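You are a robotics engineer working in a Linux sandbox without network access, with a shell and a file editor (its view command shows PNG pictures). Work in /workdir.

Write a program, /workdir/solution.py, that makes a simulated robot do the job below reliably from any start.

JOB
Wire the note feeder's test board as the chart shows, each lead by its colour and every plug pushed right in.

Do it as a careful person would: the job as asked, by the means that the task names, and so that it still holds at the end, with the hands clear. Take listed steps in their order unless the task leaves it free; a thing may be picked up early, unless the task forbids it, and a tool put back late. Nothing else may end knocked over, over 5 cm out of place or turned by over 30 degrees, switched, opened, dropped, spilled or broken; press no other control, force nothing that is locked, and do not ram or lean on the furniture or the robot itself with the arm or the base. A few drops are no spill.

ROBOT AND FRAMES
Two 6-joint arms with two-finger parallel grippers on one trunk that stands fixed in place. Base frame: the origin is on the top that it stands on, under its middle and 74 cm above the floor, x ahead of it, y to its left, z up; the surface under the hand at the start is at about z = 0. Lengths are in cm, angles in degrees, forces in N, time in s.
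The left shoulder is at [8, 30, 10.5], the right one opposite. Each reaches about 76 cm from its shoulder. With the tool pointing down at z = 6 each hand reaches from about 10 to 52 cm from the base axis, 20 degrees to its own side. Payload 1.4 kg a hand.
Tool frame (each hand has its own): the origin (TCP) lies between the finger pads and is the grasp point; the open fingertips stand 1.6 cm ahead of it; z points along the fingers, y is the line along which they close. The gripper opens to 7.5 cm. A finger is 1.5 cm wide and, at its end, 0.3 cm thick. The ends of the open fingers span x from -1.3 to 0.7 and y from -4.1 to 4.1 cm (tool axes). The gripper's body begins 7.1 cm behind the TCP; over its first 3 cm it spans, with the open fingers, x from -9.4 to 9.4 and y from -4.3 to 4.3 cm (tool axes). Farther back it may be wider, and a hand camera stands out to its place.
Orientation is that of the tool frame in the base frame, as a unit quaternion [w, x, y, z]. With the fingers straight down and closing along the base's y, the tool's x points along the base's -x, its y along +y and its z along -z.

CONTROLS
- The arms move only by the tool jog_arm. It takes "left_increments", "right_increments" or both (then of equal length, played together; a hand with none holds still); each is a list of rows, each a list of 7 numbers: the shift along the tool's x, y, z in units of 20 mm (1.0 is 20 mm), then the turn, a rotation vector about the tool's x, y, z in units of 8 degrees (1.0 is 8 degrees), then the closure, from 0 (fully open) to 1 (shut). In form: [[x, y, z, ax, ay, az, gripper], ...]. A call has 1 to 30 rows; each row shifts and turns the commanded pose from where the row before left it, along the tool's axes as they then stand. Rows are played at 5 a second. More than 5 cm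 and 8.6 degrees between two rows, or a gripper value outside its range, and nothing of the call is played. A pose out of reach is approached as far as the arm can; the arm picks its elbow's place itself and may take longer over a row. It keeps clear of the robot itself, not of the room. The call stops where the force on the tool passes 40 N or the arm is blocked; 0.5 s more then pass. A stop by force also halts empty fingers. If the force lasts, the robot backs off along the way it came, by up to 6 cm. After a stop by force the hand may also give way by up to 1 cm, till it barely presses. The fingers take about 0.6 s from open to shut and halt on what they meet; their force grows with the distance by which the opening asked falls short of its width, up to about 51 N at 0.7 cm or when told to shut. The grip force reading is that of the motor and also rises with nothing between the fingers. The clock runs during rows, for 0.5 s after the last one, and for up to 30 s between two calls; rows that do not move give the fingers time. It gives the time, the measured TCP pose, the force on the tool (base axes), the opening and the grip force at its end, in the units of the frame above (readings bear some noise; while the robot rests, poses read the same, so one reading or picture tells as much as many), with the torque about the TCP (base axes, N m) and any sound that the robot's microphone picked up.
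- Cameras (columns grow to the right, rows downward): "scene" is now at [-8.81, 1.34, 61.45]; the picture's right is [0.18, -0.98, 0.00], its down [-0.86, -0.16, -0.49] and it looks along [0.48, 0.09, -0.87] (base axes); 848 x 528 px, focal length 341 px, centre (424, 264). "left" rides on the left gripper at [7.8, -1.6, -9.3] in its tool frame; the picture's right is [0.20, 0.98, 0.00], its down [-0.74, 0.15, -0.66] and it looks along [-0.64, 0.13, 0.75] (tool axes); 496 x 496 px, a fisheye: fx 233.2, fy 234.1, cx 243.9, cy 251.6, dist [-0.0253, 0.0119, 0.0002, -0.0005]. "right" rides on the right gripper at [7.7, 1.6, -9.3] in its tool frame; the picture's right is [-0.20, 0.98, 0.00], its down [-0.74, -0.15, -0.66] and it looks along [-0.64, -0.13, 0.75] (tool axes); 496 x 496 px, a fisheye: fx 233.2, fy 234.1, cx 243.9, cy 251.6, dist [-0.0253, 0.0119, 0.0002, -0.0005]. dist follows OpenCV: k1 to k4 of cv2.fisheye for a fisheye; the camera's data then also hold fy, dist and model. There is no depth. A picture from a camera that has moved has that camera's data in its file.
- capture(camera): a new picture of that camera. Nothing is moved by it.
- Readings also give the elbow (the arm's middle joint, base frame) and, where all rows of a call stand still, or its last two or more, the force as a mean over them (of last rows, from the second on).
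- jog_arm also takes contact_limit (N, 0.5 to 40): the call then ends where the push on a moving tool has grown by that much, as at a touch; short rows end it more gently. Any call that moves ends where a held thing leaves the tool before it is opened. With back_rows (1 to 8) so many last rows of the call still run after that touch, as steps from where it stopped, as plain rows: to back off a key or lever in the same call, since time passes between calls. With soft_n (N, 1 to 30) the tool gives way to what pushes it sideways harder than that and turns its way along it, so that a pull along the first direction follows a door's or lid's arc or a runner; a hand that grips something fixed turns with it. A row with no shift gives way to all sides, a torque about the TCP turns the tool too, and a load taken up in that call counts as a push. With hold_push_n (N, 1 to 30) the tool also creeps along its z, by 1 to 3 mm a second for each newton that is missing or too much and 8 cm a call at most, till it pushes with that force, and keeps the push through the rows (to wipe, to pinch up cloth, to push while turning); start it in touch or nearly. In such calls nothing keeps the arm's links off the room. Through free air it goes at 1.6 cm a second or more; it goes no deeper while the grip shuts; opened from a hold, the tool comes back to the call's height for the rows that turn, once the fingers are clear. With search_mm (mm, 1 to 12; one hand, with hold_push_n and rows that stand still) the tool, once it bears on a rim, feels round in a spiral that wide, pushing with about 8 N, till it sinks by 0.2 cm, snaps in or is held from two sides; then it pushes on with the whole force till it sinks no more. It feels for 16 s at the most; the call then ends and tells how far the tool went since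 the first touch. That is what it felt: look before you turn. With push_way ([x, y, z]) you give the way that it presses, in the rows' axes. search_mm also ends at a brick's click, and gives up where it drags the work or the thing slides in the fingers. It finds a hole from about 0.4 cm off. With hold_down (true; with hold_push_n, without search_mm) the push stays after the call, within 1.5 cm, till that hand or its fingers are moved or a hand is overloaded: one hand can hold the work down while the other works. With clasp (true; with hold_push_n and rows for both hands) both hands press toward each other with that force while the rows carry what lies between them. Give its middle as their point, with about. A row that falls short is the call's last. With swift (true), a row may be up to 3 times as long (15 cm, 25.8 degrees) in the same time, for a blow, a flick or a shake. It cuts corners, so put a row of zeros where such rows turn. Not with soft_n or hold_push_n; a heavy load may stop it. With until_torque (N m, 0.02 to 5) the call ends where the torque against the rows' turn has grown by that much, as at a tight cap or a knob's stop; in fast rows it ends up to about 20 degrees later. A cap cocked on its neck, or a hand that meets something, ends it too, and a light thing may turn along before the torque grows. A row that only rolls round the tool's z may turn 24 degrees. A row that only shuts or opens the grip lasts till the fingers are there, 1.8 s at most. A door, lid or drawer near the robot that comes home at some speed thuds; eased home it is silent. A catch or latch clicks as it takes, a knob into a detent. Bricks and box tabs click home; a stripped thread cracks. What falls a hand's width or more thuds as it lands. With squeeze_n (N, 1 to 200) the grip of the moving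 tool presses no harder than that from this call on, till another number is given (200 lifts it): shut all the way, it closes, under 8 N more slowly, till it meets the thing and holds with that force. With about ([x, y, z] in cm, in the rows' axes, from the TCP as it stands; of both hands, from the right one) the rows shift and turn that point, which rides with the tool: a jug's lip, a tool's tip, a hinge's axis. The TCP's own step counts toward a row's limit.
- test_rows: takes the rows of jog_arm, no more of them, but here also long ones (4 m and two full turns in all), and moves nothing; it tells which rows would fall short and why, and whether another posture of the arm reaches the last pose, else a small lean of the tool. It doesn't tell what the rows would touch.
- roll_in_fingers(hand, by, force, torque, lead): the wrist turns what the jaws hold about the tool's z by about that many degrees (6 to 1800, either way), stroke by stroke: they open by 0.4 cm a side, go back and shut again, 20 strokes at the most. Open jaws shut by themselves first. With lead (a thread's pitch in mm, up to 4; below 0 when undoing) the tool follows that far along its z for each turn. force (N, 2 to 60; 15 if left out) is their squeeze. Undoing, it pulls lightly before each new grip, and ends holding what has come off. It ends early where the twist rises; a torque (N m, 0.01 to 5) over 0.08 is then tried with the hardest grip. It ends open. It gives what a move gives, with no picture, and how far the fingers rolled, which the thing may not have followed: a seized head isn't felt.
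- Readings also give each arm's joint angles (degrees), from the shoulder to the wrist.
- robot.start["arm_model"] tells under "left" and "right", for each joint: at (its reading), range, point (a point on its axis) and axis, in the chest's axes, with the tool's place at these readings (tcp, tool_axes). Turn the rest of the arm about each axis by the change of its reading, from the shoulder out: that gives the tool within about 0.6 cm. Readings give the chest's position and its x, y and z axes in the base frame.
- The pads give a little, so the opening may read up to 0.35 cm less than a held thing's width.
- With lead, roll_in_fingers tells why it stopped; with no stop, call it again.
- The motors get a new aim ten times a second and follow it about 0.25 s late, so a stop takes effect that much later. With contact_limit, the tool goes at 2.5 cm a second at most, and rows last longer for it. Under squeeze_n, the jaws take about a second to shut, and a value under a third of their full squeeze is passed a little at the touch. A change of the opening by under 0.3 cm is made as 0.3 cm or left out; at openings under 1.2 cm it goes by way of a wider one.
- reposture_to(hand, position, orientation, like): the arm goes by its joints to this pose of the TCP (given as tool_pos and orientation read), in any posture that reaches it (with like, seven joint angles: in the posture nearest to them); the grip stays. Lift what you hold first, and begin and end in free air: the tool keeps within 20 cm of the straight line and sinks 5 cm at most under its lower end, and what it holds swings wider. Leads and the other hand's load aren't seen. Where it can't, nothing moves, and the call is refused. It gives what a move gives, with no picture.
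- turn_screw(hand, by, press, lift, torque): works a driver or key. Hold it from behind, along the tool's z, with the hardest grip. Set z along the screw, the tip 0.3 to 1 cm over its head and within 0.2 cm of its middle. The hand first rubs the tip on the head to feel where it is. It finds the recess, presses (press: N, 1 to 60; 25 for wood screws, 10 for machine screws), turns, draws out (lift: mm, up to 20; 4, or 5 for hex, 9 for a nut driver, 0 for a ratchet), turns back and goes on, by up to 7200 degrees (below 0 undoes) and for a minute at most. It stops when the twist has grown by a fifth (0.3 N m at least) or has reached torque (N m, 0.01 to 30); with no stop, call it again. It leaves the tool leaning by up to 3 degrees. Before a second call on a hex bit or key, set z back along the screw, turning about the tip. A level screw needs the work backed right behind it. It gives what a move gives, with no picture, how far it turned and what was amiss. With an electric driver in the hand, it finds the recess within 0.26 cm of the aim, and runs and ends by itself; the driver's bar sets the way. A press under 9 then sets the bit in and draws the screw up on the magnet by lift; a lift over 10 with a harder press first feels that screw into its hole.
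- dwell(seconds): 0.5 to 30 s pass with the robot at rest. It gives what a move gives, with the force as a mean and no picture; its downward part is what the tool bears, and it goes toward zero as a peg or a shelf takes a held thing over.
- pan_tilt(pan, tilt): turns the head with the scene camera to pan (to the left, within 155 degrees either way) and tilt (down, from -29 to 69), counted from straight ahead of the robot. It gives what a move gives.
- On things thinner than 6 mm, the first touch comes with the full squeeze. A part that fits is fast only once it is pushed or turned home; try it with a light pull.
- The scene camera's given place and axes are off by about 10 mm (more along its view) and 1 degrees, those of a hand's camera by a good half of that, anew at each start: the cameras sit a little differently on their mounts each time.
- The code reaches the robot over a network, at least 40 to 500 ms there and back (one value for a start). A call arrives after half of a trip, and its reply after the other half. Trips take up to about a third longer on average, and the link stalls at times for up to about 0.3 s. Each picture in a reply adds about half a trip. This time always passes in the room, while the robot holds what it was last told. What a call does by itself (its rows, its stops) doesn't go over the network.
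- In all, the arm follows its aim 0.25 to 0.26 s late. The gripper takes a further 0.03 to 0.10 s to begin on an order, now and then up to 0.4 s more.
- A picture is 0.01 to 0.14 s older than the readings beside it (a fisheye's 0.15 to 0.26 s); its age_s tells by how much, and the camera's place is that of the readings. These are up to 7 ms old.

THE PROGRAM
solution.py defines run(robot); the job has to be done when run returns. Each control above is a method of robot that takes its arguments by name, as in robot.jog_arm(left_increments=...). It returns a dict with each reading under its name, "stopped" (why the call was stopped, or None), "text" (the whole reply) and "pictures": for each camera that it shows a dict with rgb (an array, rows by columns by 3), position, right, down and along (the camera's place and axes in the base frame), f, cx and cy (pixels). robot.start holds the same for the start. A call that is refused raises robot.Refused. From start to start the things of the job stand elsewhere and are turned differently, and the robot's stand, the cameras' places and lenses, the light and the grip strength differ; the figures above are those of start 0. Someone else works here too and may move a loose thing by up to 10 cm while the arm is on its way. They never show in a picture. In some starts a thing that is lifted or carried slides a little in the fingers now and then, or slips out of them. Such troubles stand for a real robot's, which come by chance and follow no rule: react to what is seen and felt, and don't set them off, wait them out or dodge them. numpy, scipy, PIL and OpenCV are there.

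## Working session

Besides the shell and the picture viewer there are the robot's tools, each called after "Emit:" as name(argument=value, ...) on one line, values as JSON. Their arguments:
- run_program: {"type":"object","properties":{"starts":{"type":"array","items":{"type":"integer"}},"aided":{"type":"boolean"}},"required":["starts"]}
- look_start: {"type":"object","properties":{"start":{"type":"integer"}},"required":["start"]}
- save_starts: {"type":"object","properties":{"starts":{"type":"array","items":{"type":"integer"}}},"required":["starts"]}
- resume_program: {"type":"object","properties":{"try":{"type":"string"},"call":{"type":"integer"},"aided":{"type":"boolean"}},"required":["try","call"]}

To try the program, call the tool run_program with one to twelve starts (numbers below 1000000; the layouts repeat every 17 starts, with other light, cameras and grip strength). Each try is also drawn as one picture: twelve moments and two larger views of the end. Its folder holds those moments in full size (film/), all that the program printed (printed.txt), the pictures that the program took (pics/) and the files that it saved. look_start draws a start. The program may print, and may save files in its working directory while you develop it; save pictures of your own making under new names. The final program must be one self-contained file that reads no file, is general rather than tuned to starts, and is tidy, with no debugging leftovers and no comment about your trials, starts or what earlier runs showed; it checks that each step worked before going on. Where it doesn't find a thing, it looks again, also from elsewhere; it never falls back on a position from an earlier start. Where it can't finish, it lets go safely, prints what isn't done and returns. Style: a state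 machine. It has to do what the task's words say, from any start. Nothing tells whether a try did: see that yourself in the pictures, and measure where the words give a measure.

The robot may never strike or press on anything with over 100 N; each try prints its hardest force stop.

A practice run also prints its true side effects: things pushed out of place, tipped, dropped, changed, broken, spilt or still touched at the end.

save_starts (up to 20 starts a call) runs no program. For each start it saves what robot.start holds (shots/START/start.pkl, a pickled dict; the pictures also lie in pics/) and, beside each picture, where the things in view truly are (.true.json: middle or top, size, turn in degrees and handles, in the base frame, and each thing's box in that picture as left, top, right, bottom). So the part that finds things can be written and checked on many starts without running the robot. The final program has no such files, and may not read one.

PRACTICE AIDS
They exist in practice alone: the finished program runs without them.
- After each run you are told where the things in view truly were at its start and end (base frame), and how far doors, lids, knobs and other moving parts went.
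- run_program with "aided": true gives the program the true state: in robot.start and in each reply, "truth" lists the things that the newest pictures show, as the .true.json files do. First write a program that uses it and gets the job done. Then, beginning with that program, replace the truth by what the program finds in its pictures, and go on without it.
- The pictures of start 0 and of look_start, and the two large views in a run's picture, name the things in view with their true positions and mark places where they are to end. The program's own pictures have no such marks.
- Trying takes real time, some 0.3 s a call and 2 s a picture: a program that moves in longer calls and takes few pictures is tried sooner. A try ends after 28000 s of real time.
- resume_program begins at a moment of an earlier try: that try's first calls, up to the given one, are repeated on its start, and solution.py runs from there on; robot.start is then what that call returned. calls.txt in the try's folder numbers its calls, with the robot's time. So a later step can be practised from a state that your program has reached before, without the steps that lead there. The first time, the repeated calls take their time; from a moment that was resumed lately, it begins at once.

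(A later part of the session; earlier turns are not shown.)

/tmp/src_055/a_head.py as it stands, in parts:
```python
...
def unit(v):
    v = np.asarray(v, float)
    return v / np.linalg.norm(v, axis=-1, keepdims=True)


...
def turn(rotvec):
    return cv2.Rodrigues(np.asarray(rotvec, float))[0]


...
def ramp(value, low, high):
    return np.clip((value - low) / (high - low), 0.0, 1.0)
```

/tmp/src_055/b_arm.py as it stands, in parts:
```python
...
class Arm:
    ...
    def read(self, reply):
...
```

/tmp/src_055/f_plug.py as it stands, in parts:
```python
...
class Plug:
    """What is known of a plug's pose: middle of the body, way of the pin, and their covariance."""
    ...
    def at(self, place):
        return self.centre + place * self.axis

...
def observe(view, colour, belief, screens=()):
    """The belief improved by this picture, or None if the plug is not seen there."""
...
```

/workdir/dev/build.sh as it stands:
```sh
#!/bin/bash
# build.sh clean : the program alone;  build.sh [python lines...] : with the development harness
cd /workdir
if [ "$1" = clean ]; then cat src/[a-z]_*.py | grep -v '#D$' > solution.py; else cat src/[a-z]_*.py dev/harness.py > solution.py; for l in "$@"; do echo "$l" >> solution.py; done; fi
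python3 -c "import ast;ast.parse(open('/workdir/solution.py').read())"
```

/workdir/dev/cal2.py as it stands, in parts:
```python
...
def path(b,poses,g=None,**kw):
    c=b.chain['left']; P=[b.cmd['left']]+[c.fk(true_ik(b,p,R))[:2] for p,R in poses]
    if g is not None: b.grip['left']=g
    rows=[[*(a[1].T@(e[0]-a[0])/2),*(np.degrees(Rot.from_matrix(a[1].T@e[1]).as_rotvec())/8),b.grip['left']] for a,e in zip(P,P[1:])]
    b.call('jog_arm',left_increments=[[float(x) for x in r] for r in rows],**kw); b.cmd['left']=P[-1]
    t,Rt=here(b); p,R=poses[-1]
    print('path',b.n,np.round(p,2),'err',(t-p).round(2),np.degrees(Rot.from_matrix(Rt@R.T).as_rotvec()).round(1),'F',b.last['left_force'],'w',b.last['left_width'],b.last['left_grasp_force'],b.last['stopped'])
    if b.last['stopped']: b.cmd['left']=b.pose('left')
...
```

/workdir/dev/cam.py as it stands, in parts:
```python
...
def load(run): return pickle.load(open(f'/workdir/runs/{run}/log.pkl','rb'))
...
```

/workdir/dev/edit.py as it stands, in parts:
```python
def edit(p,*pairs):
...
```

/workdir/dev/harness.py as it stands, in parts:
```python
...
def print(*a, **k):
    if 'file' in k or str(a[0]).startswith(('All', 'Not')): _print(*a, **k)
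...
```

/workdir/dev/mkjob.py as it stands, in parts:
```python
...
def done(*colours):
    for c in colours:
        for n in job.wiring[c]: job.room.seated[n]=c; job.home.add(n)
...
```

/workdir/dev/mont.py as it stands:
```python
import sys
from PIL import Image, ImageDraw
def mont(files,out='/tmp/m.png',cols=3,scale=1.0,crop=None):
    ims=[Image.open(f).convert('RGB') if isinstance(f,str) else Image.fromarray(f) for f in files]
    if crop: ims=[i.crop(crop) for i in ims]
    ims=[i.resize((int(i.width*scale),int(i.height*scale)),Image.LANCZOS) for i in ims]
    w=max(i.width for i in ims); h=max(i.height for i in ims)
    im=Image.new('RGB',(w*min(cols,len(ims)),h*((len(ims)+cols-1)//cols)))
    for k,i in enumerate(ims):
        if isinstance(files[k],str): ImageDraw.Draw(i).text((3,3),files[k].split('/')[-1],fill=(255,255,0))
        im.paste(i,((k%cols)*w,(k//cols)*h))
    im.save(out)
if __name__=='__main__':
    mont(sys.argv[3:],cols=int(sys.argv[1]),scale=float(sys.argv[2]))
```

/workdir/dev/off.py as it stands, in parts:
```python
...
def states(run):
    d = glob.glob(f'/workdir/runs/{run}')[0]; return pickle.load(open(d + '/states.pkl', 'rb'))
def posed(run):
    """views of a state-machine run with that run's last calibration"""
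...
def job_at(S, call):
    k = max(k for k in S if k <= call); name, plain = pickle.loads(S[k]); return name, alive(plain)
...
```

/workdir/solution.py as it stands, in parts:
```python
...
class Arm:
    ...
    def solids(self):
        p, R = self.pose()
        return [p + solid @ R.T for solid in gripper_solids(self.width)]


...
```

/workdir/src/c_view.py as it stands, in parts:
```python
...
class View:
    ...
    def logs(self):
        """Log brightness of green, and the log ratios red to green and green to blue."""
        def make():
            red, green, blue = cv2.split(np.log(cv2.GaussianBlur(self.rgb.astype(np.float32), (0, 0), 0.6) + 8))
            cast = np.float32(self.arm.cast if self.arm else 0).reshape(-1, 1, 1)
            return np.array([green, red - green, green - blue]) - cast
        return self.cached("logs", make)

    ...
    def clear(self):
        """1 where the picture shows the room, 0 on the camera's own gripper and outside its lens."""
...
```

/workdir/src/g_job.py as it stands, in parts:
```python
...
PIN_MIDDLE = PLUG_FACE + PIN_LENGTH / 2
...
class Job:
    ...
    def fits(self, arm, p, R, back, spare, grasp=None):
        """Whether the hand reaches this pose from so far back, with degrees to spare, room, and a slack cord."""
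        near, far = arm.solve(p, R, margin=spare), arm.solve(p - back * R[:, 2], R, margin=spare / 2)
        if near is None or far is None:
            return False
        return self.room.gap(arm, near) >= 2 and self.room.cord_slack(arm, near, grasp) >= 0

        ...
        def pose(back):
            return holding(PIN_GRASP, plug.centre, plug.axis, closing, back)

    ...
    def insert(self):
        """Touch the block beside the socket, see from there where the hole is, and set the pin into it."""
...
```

Emit:
resume_program(try="061_start678", call=333, aided=true)

```text
start 678: the program ran to its end; ended at 643 s after 60 calls; force stops 0; side effects: none; picture: runs/063_start678/film.png
truly, at the start (base frame, cm): red lead middle [24.1, 9.3, 0.3]; red plug middle [33.8, 10.3, 0.6], turned 73.0 degrees; red plug middle [33.4, 6.3, 0.6], turned -85.0 degrees; yellow lead middle [24.4, -2.6, 0.3]; yellow plug middle [33.3, 1.2, 0.6], turned 83.0 degrees; yellow plug middle [34.1, -2.8, 0.6], turned -174.0 degrees; blue lead middle [42.7, 57.7, 0.3]; blue plug middle [36.3, 65.0, 0.6], turned -162.0 degrees; blue plug middle [39.7, 67.0, 0.6], turned 41.0 degrees; black lead middle [35.0, -3.1, 0.3]; black plug middle [41.9, 3.7, 0.6], turned 107.0 degrees; black plug middle [44.0, 0.3, 0.6], turned -44.0 degrees; test board middle [32.9, 32.3, 3.0], turned -82.0 degrees; wiring chart middle [59.8, 26.1, 13.3], turned -90.0 degrees
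truly, at the end (base frame, cm): red lead middle [24.2, 9.5, 0.3]; red plug middle [33.8, 10.3, 0.6], turned 64.0 degrees; red plug middle [33.5, 7.7, 0.6], turned -31.0 degrees; yellow lead middle [26.2, 32.8, 11.2]; yellow plug middle [28.9, 38.8, 5.8], turned -127.0 degrees; yellow plug middle [31.0, 25.0, 5.8], turned -151.0 degrees; black lead middle [34.4, 33.1, 14.1]; black plug middle [36.9, 25.8, 5.8], turned 76.0 degrees; black plug middle [34.9, 39.6, 5.8], turned 90.0 degrees; test board middle [32.9, 32.3, 3.0], turned -82.0 degrees; wiring chart middle [59.8, 26.1, 13.3], turned -90.0 degrees
```

```bash
cd /workdir; d=$(ls -d runs/06*_start678 | tail -1); echo $d; grep -v "observe 1[0-9] \|observe [0-9] " $d/notes.txt | head -70 | cut -c1-200
```

```text
runs/063_start678
STATE dev_start yellow None call 0 t 557.0
SETBACK dev_start the left camera does not show the yellow plug where it was
STATE recover yellow None call 1 t 557.0
STATE realign yellow None call 7 t 564.5
    swung [1.53 0.5  3.22] [-0.52 -0.2  -0.83] 0.5
    turned [ 0.3   0.13 -1.    0.64  0.04 -0.63]
STATE regrasp yellow None call 14 t 579.1
    belief left [31.36 23.17 20.19] [ 0.58 -0.8   0.13] truth [-0.2  -0.32  0.31]
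      settle [ 0.15  0.69  0.23 -0.8   0.14  0.26] [-0.24  0.13 -0.03  0.09 -0.26 -0.12] [ 0.01 -0.05  0.  ]
    observe 21 yellow [0.81 0.8  0.52] 32 [ 0.73 -0.21 -0.65] [-0.12  0.13  1.36]
    belief left [31.48 23.09 20.05] [ 0.59 -0.79  0.14] truth [-0.1  -0.22  0.17]
      settle [-0.18  0.38  0.18 -0.63 -0.13 -0.33] [-0.18  0.14 -0.19  0.52 -0.13 -0.98] [ 0.02 -0.02  0.08]
    observe 29 yellow [0.87 0.86 0.45] 34 [ 0.44  0.02 -0.31] [-2.79 -3.48 -7.53]
    observe 29 yellow [0.86 0.85 0.47] 34 [ 0.56 -0.02 -0.41] [-3.41 -3.96 -7.62]
    load [-0.05 -0.01  1.49] 54.34 0.03 width 1.13 quality 0.39 0.4
STATE approach yellow None call 29 t 600.5
  approach -38.8 [ 27.17  -8.48 113.94  70.92 125.81  88.37]
STATE insert yellow BUTTON IN call 30 t 605.6
    observe 32 yellow [0.7  0.68 0.54] 34 [ 0.05  0.11 -0.01] [-1.11  1.49 -0.03]
    observe 32 yellow [0.71 0.69 0.54] 34 [ 0.09  0.22 -0.06] [-1.7   2.11 -0.06]
    load [-0.08 -0.    1.5 ] 52.92 0.02 width 1.13 quality 0.37 0.37
    board 0.4 0.32 [-0.09 -0.59  0.  ]
    hole [-0.08  0.02 -0.  ]
    peck [0.08 0.82 0.  ] depth -0.05 [-0.7 -1.1  9. ] truth (array([ 0.05, -0.01,  3.9 ]), 4)
    observe 34 yellow [0.72 0.7  0.66] 34 [ 0.06  0.17 -0.06] [ 3.59 -1.31  0.01]
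    miss [-0.01  0.81  0.  ] True tilt [0.36 0.83] truth (array([-0.73,  0.2 ,  0.  ]), 3)
    peck [0.09 0.01 0.  ] depth 0.0 [-0.5 -2.5  8.7] truth (array([-0.73,  0.2 ,  0.  ]), 3)
    observe 36 yellow [0.66 0.64 0.68] 35 [ 0.05  0.17 -0.06] [-1.86  1.12  0.  ]
    miss [-0.01 -0.09 -0.  ] True tilt [-0.53 -0.47] truth (array([0.06, 0.09, 0.  ]), 4)
    peck [0.09 0.06 0.  ] depth 0.34 [ 1.1 -1.3  5.7] truth (array([0.06, 0.09, 0.  ]), 4)
    cord 38 [0.   0.05 0.  ]
STATE seat yellow BUTTON IN call 38 t 619.9
    push 6 True [-0.1  -0.03 -0.68] [ 0.8 -0.9  6.5] set()
    push 10 True [-0.12 -0.05 -0.84] [-1.1 -1.7 13.7] set()
    push 14 True [-0.17 -0.04 -0.92] [-0.6 -2.3 18.3] set()
    push 18 True [-0.25 -0.   -1.11] [-1.2 -1.  20.8] set()
    push 22 True [-0.45  0.05 -1.42] [-0.1 -1.1 24.9] set()
    push 26 True [-0.5   0.06 -1.54] [-4.7  0.  28.8] set()
    push 30 True [-0.53  0.07 -1.57] [ 0.9 -1.2 30.2] set()
    eased [-0.07  0.11 -1.01] [-1.3 -0.2  1. ]
    truth (array([-0.04,  0.1 , -1.  ]), 2)
    push 6 True [-0.04 -0.03 -1.14] [-3.2  0.2 14.5] set()
    push 10 True [-0.11 -0.04 -1.3 ] [-2.9 -0.2 17.4] set()
    push 14 True [-0.13 -0.04 -1.63] [-0.9 -0.9 20.3] {'snap'}
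    push 18 True [-0.23 -0.02 -1.84] [-1.2  0.1 22.6] {'snap'}
    push 22 True [-0.39  0.03 -2.  ] [ 0.2 -1.2 26. ] {'snap'}
    push 26 True [-0.48  0.03 -2.07] [-2.6  0.1 27.8] {'snap'}
    push 30 True [-0.5  -0.   -2.12] [-2.4  2.  32. ] {'snap'}
    eased [ 0.01  0.03 -1.49] [-0.8 -0.9  0.7]
    released {'snap'} (array([-0.04,  0.1 , -1.4 ]), 1)
STATE release yellow BUTTON IN call 60 t 642.6
```

```bash
cd /workdir; cat > dev/t85.py <<'EOF'
exec(open('/workdir/dev/off.py').read())
out=[]; sw=[]
for run in sys.argv[2:]:
    A,V,log,B,TB=posed(run); S=states(run); F=pickle.load(open(f'/workdir/runs/{run}/fits.pkl','rb')); byc={v.call:v for v in V}; done=set()
    for f in F:
        if f[1]!='yellow' or f[0]<=min(S) or f[0] in done: continue
        name,job=job_at(S,f[0]-1)
        if name in('find','plan'): continue
        done.add(f[0]); v=byc[f[0]]; v.arm.cast=getattr(job,v.cam).cast; v.p,v.R=f[2],f[3]; v.cache.clear()
        b=Plug(f[4],f[5]); b.doubt=f[6]; new=observe(v,'yellow',b,f[9])
        l,rg,gb=v.logs(); v.cache['yellow']=ramp(gb-np.abs(rg),0.38,1.1); old=observe(v,'yellow',b,f[9]); v.cache.clear()
        if new and old: out.append((run,f[0],name,math.dist(new.tip,old.tip),np.linalg.norm(np.cross(new.tip-old.tip,unit(new.tip-v.p))),old.quality,new.quality))
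        else: print(run,f[0],name,bool(old),bool(new))
    ks=sorted(S)
    for k,nk in list(zip(ks,ks[1:])):
        if pickle.loads(S[k])[0]!='regrasp' or np.random.rand()<0.5: continue
        _,job=job_at(S,k); R=job.right.pose()[1]; fs=[f for f in F if k<f[0]<=nk and len(f[9])]; true=Plug(fs[-1][7],fs[-1][8]); f=fs[-2]; v=byc[f[0]]; v.arm.cast=job.left.cast; v.cache.clear()
        ang=np.random.uniform(-40,40); a0=turn(R[:,1]*math.radians(ang))@job.plug.axis; pin=job.plug.at(PIN_MIDDLE)+np.random.normal(0,.3,3)
        axes=[unit(a0+R@(x,y,0)) for x in np.linspace(-1,1,9) for y in (-.3,0,.3)]
        p=max(filter(None,(observe(v,f[1],Plug(pin-PIN_MIDDLE*a,a,0.6,8),f[9]) for a in axes)),key=lambda p:p.quality); v.cache.clear()
        print('swing',run[-3:],f[1],round(ang),'q %.2f'%p.quality,'angle err %.1f'%math.degrees(math.acos(min(1,p.axis@true.axis))),'pos err %.2f'%math.dist(p.centre,true.centre))
pickle.dump(out,open(sys.argv[1],'wb'))
EOF
export OMP_NUM_THREADS=1; python3 dev/t85.py /tmp/sa.pkl 053_start522 053_start523 053_start524 053_start527 > /tmp/a.txt 2>&1 & python3 dev/t85.py /tmp/sb.pkl 053_start528 044_start505 044_start504 044_start499 > /tmp/b.txt 2>&1; wait; cat /tmp/a.txt /tmp/b.txt
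python3 - <<'EOF'
import pickle,numpy as np
np.set_printoptions(precision=2,suppress=True,linewidth=160)
D=sum((pickle.load(open(f'/tmp/s{x}.pkl','rb')) for x in 'ab'),[])
for s in sorted({d[2] for d in D}):
    X=np.array([d[3:] for d in D if d[2]==s]); print(s,len(X),'tip',np.percentile(X[:,0],[50,90,100]),'lateral',np.percentile(X[:,1],[50,90,100]),'q old',np.percentile(X[:,2],[0,10,50]),'new',np.percentile(X[:,3],[0,10,50]))
EOF
```

```text
swing 522 black -2 q 0.49 angle err 1.6 pos err 0.26
swing 522 yellow 25 q 0.72 angle err 0.3 pos err 0.58
swing 522 red -11 q 0.82 angle err 0.3 pos err 0.11
swing 522 red 18 q 0.63 angle err 1.9 pos err 0.66
swing 523 black -17 q 0.47 angle err 1.0 pos err 0.23
swing 523 black 14 q 0.46 angle err 2.4 pos err 0.29
swing 523 yellow 32 q 0.77 angle err 1.6 pos err 0.24
swing 523 yellow 27 q 0.59 angle err 2.4 pos err 0.52
swing 524 black -5 q 0.42 angle err 0.4 pos err 0.24
swing 524 red 15 q 0.61 angle err 1.1 pos err 0.37
swing 524 blue 24 q 0.72 angle err 6.2 pos err 0.71
swing 524 blue -27 q 0.76 angle err 1.9 pos err 0.37
swing 527 yellow 19 q 0.53 angle err 1.3 pos err 0.10
swing 528 black -34 q 0.52 angle err 0.7 pos err 0.46
swing 528 black 35 q 0.34 angle err 0.9 pos err 0.16
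swing 528 yellow 25 q 0.71 angle err 1.6 pos err 0.18
swing 528 red -29 q 0.61 angle err 0.5 pos err 0.22
swing 528 blue -8 q 0.72 angle err 4.9 pos err 0.30
swing 528 blue -26 q 0.77 angle err 2.0 pos err 0.12
swing 505 black -26 q 0.43 angle err 3.8 pos err 0.49
swing 505 black 19 q 0.47 angle err 1.9 pos err 0.40
swing 505 red -24 q 0.82 angle err 0.8 pos err 0.43
swing 505 blue -18 q 0.72 angle err 0.4 pos err 0.40
swing 505 blue -31 q 0.75 angle err 4.1 pos err 0.41
044_start504 768 check False False
swing 504 yellow -16 q 0.78 angle err 2.9 pos err 0.35
swing 504 red -5 q 0.83 angle err 5.7 pos err 0.22
swing 504 blue -31 q 0.74 angle err 2.2 pos err 0.49
swing 499 black -29 q 0.42 angle err 3.2 pos err 0.15
swing 499 yellow 39 q 0.69 angle err 2.6 pos err 0.06
swing 499 blue -39 q 0.76 angle err 0.7 pos err 0.64
swing 499 blue 30 q 0.74 angle err 0.9 pos err 0.35
check 12 tip [0.   0.   0.04] lateral [0.   0.   0.03] q old [0.29 0.34 0.45] new [0.29 0.33 0.44]
clamp 48 tip [0.   0.   0.02] lateral [0.   0.   0.01] q old [0.08 0.19 0.25] new [0.08 0.19 0.26]
insert 43 tip [0. 0. 0.] lateral [0. 0. 0.] q old [0.29 0.34 0.4 ] new [0.29 0.34 0.4 ]
pick 48 tip [0.   0.01 0.33] lateral [0.   0.01 0.33] q old [0.06 0.2  0.45] new [0.06 0.2  0.48]
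regrasp 63 tip [0.   0.   0.01] lateral [0.   0.   0.01] q old [0.32 0.43 0.59] new [0.33 0.46 0.59]
```

```bash
cd /workdir; bash dev/build.sh clean; python3 dev/lint.py; awk 'length>120{print FILENAME": "FNR": "length}' solution.py; diff /tmp/sol_055.py solution.py; ls runs | tail -4
```

```text
solution.py: 1679: 121
506,507c506,508
<             if colour == "yellow":
<                 return ramp(gb - np.abs(rg), 0.38, 1.1)
---
>             if colour == "yellow":                # it pales as red and green burn out
>                 full = 1.1 - 0.5 * ramp(np.float32(self.rgb[..., 1]), 180, 245)
>                 return ramp(gb - np.abs(rg), 0.38, full) * ramp(rg, -0.35, -0.2)
781,782c782,783
< FIXTURES = ([(0, 0, *BOARD_HALF, BOARD_TOP), (-8.3, 7.7, 3, 2.2, 5), (7.8, 7.7, 4, 2.2, 6.1),
<              (-8.3, -7.5, 2, 1.8, 5), (8, -7.5, 2, 2, 5)]
---
> FIXTURES = ([(0, 0, *BOARD_HALF, BOARD_TOP), (-8.5, 8, 2.8, 1.7, 5), (7.6, 8, 3.4, 1.4, 6.1),
>              (-8.5, -7.9, 1.7, 1.3, 4.8), (8.5, -8, 1.4, 1.4, 4.8)]
824c825,826
<         boxes = [fixture for fixture, tints in zip(FIXTURES[1:], FIXTURE_COLOURS) if colour in tints]
---
>         boxes = [np.add(fixture, (0, 0, 0.4, 0.4, 0)) for fixture, tints in zip(FIXTURES[1:], FIXTURE_COLOURS)
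>                  if colour in tints]
1181a1184,1190
> 
> 
> def from_behind(plug, up, back=0.0, grasp=REAR_GRASP):
>     """The tool pose so far back from this grasp of a clamped plug, with the camera on that side of it."""
>     return holding(grasp, plug.centre, plug.axis, np.cross(plug.axis, up), back)
> 
> 
1185a1195,1196
> PIN_MIDDLE = PLUG_FACE + PIN_LENGTH / 2
> PLAIN = 0.15                                      # a clamped plug that is matched less well is not as believed
1189a1201
> PATIENCE = 5                                      # after more setbacks than this a plug is left till later
1204c1216,1217
<     regrasp, approach, insert, seat, release and review.  rake and fetch move a plug that lies badly.
---
>     regrasp, approach, insert, seat, release and review.  rake and fetch move a plug that lies badly,
>     and realign turns one back that has swung in the right hand.
1273,1274c1286,1287
<     def sight(self, arm, plug, screens=()):
<         """What is known of the plug after another look with this hand's camera."""
---
>     def sight(self, arm, plug, screens=(), least=-math.inf):
>         """What is known of the plug after another look with this hand's camera, which must show it so plainly."""
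1276c1289
<         if seen is None:
---
>         if seen is None or seen.quality < least:
1391c1404
<         if self.failures > 5:
---
>         if self.failures > PATIENCE:
1527c1540,1541
<         arm.let_go()
---
>         if self.failures > PATIENCE:
>             arm.let_go()
1568a1583,1589
>     def fits(self, arm, p, R, back, spare, grasp=None):
>         """Whether the hand reaches this pose from so far back, with degrees to spare, room, and a slack cord."""
>         near, far = arm.solve(p, R, margin=spare), arm.solve(p - back * R[:, 2], R, margin=spare / 2)
>         if near is None or far is None:
>             return False
>         return self.room.gap(arm, near) >= 2 and self.room.cord_slack(arm, near, grasp) >= 0
> 
1570,1578c1591,1593
<         """Whether both hands reach their poses at this station with degrees to spare, room, and a slack cord."""
<         needs = (self.left, None, 5, 4), (self.left, REAR_GRASP, 5, 10), (self.right, None, 8, 12)
<         for (p, R), (arm, grasp, back, spare) in zip(self.handover_poses(*station), needs):
<             near, far = arm.solve(p, R, margin=spare), arm.solve(p - back * R[:, 2], R, margin=spare / 2)
<             if near is None or far is None:
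<                 return False
<             if self.room.gap(arm, near) < 2 or self.room.cord_slack(arm, near, grasp) < 0:
<                 return False
<         return True
---
>         showing, behind, clamping = self.handover_poses(*station)
>         return (self.fits(self.left, *showing, 5, 4) and self.fits(self.left, *behind, 5, 10, REAR_GRASP)
>                 and self.fits(self.right, *clamping, 8, 12))
1639c1654
<         up = right.pose()[1][:, 1]
---
>         up = frame(plug.axis, right.pose()[1][:, 1])[:, 0]
1641,1645c1656
<         self.again = self.regrasp
< 
<         def pose(grasp, back):
<             return holding(grasp, plug.centre, plug.axis, -np.cross(up, plug.axis), back)
< 
---
>         self.again = self.realign
1647c1658
<             if grasp is not REAR_GRASP and left.solve(*pose(grasp, back)) is None:
---
>             if grasp is not REAR_GRASP and left.solve(*from_behind(plug, up, back, grasp)) is None:
1650c1661
<                 self.room.travel(left, left.posture(*pose(grasp, back)), rest=3)
---
>                 self.room.travel(left, left.posture(*from_behind(plug, up, back, grasp)), rest=3)
1652,1654c1663,1665
<                 left.settle(*pose(grasp, back), within=0.2)
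<             plug = self.sight(left, plug.loosen(0.1, 2).square_to(up), right.solids())
<         left.settle(*pose(REAR_GRASP, 0))
---
>                 left.settle(*from_behind(plug, up, back, grasp), within=0.2)
>             plug = self.sight(left, plug.loosen(0.1, 2).square_to(up), right.solids(), least=PLAIN)
>         left.settle(*from_behind(plug, up))
1659a1671,1693
> 
>     def realign(self):
>         """See how the plug has swung about its pin, and turn the right hand till the left one can get behind it."""
>         left, right = self.left, self.right
>         p, R = right.pose()
>         self.room.travel(left, left.posture(*from_behind(self.plug, R[:, 1], 4.0)), rest=3)
>         view, pin = left.look(), self.plug.at(PIN_MIDDLE)
>         axes = [unit(self.plug.axis + R @ (x, y, 0)) for x in np.linspace(-1, 1, 9) for y in (-0.3, 0, 0.3)]
>         fits = (observe(view, self.colour, Plug(pin - PIN_MIDDLE * axis, axis, 0.6, 8), right.solids()) for axis in axes)
>         plug = max(filter(None, fits), key=lambda fit: fit.quality, default=None)
>         if plug is None or plug.quality < PLAIN:
>             raise Setback(f"the {self.colour} plug is not seen in the right hand")
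>         right.load = plug.into(p, R)
>         self.park(left, withdraw=True)
>         for offset in sorted(RANDOM.normal(0, 1, (1500, 6)), key=np.linalg.norm):
>             turned = turn(0.35 * offset[:3]) @ R
>             pose = plug.centre + 2 * offset[3:] - turned @ right.load.centre, turned
>             behind = from_behind(right.load.out_of(*pose), turned[:, 1])
>             if self.fits(left, *behind, 5, 10, REAR_GRASP) and self.fits(right, *pose, 4, 4):
>                 self.room.travel(right, right.posture(*pose), speed=8.0, rest=3)
>                 self.plug = right.load.out_of(*right.pose()).loosen(0.4, 4)
>                 return self.regrasp
>         raise Setback("the right hand cannot hold the plug out to the left one")
061_start678
061_start681
062_start678
063_start678
```

```bash
cd /workdir; python3 - <<'EOF'
import sys; sys.path.insert(0,'/workdir/dev'); from edit import edit
edit('g_job.py',('''        fits = (observe(view, self.colour, Plug(pin - PIN_MIDDLE * axis, axis, 0.6, 8), right.solids()) for axis in axes)
        plug = max(filter(None, fits), key=lambda fit: fit.quality, default=None)
''','''        guesses = [Plug(pin - PIN_MIDDLE * axis, axis, 0.6, 8) for axis in axes]
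        matches = [observe(view, self.colour, guess, right.solids()) for guess in guesses]
        plug = max(filter(None, matches), key=lambda match: match.quality, default=None)
'''))
EOF
bash dev/build.sh clean; python3 dev/lint.py; awk 'length>120{print FNR": "length}' solution.py; grep -nE "note\(|truth|pickle|open\(|#D|start [0-9]" solution.py; python3 -c "import solution; print('imports fine')"; cp solution.py /tmp/sol_064.py; md5sum solution.py; wc -l solution.py
```

```text
imports fine
d8310c5f03042d3193e09b6befe42ccb  solution.py
1955 solution.py
```

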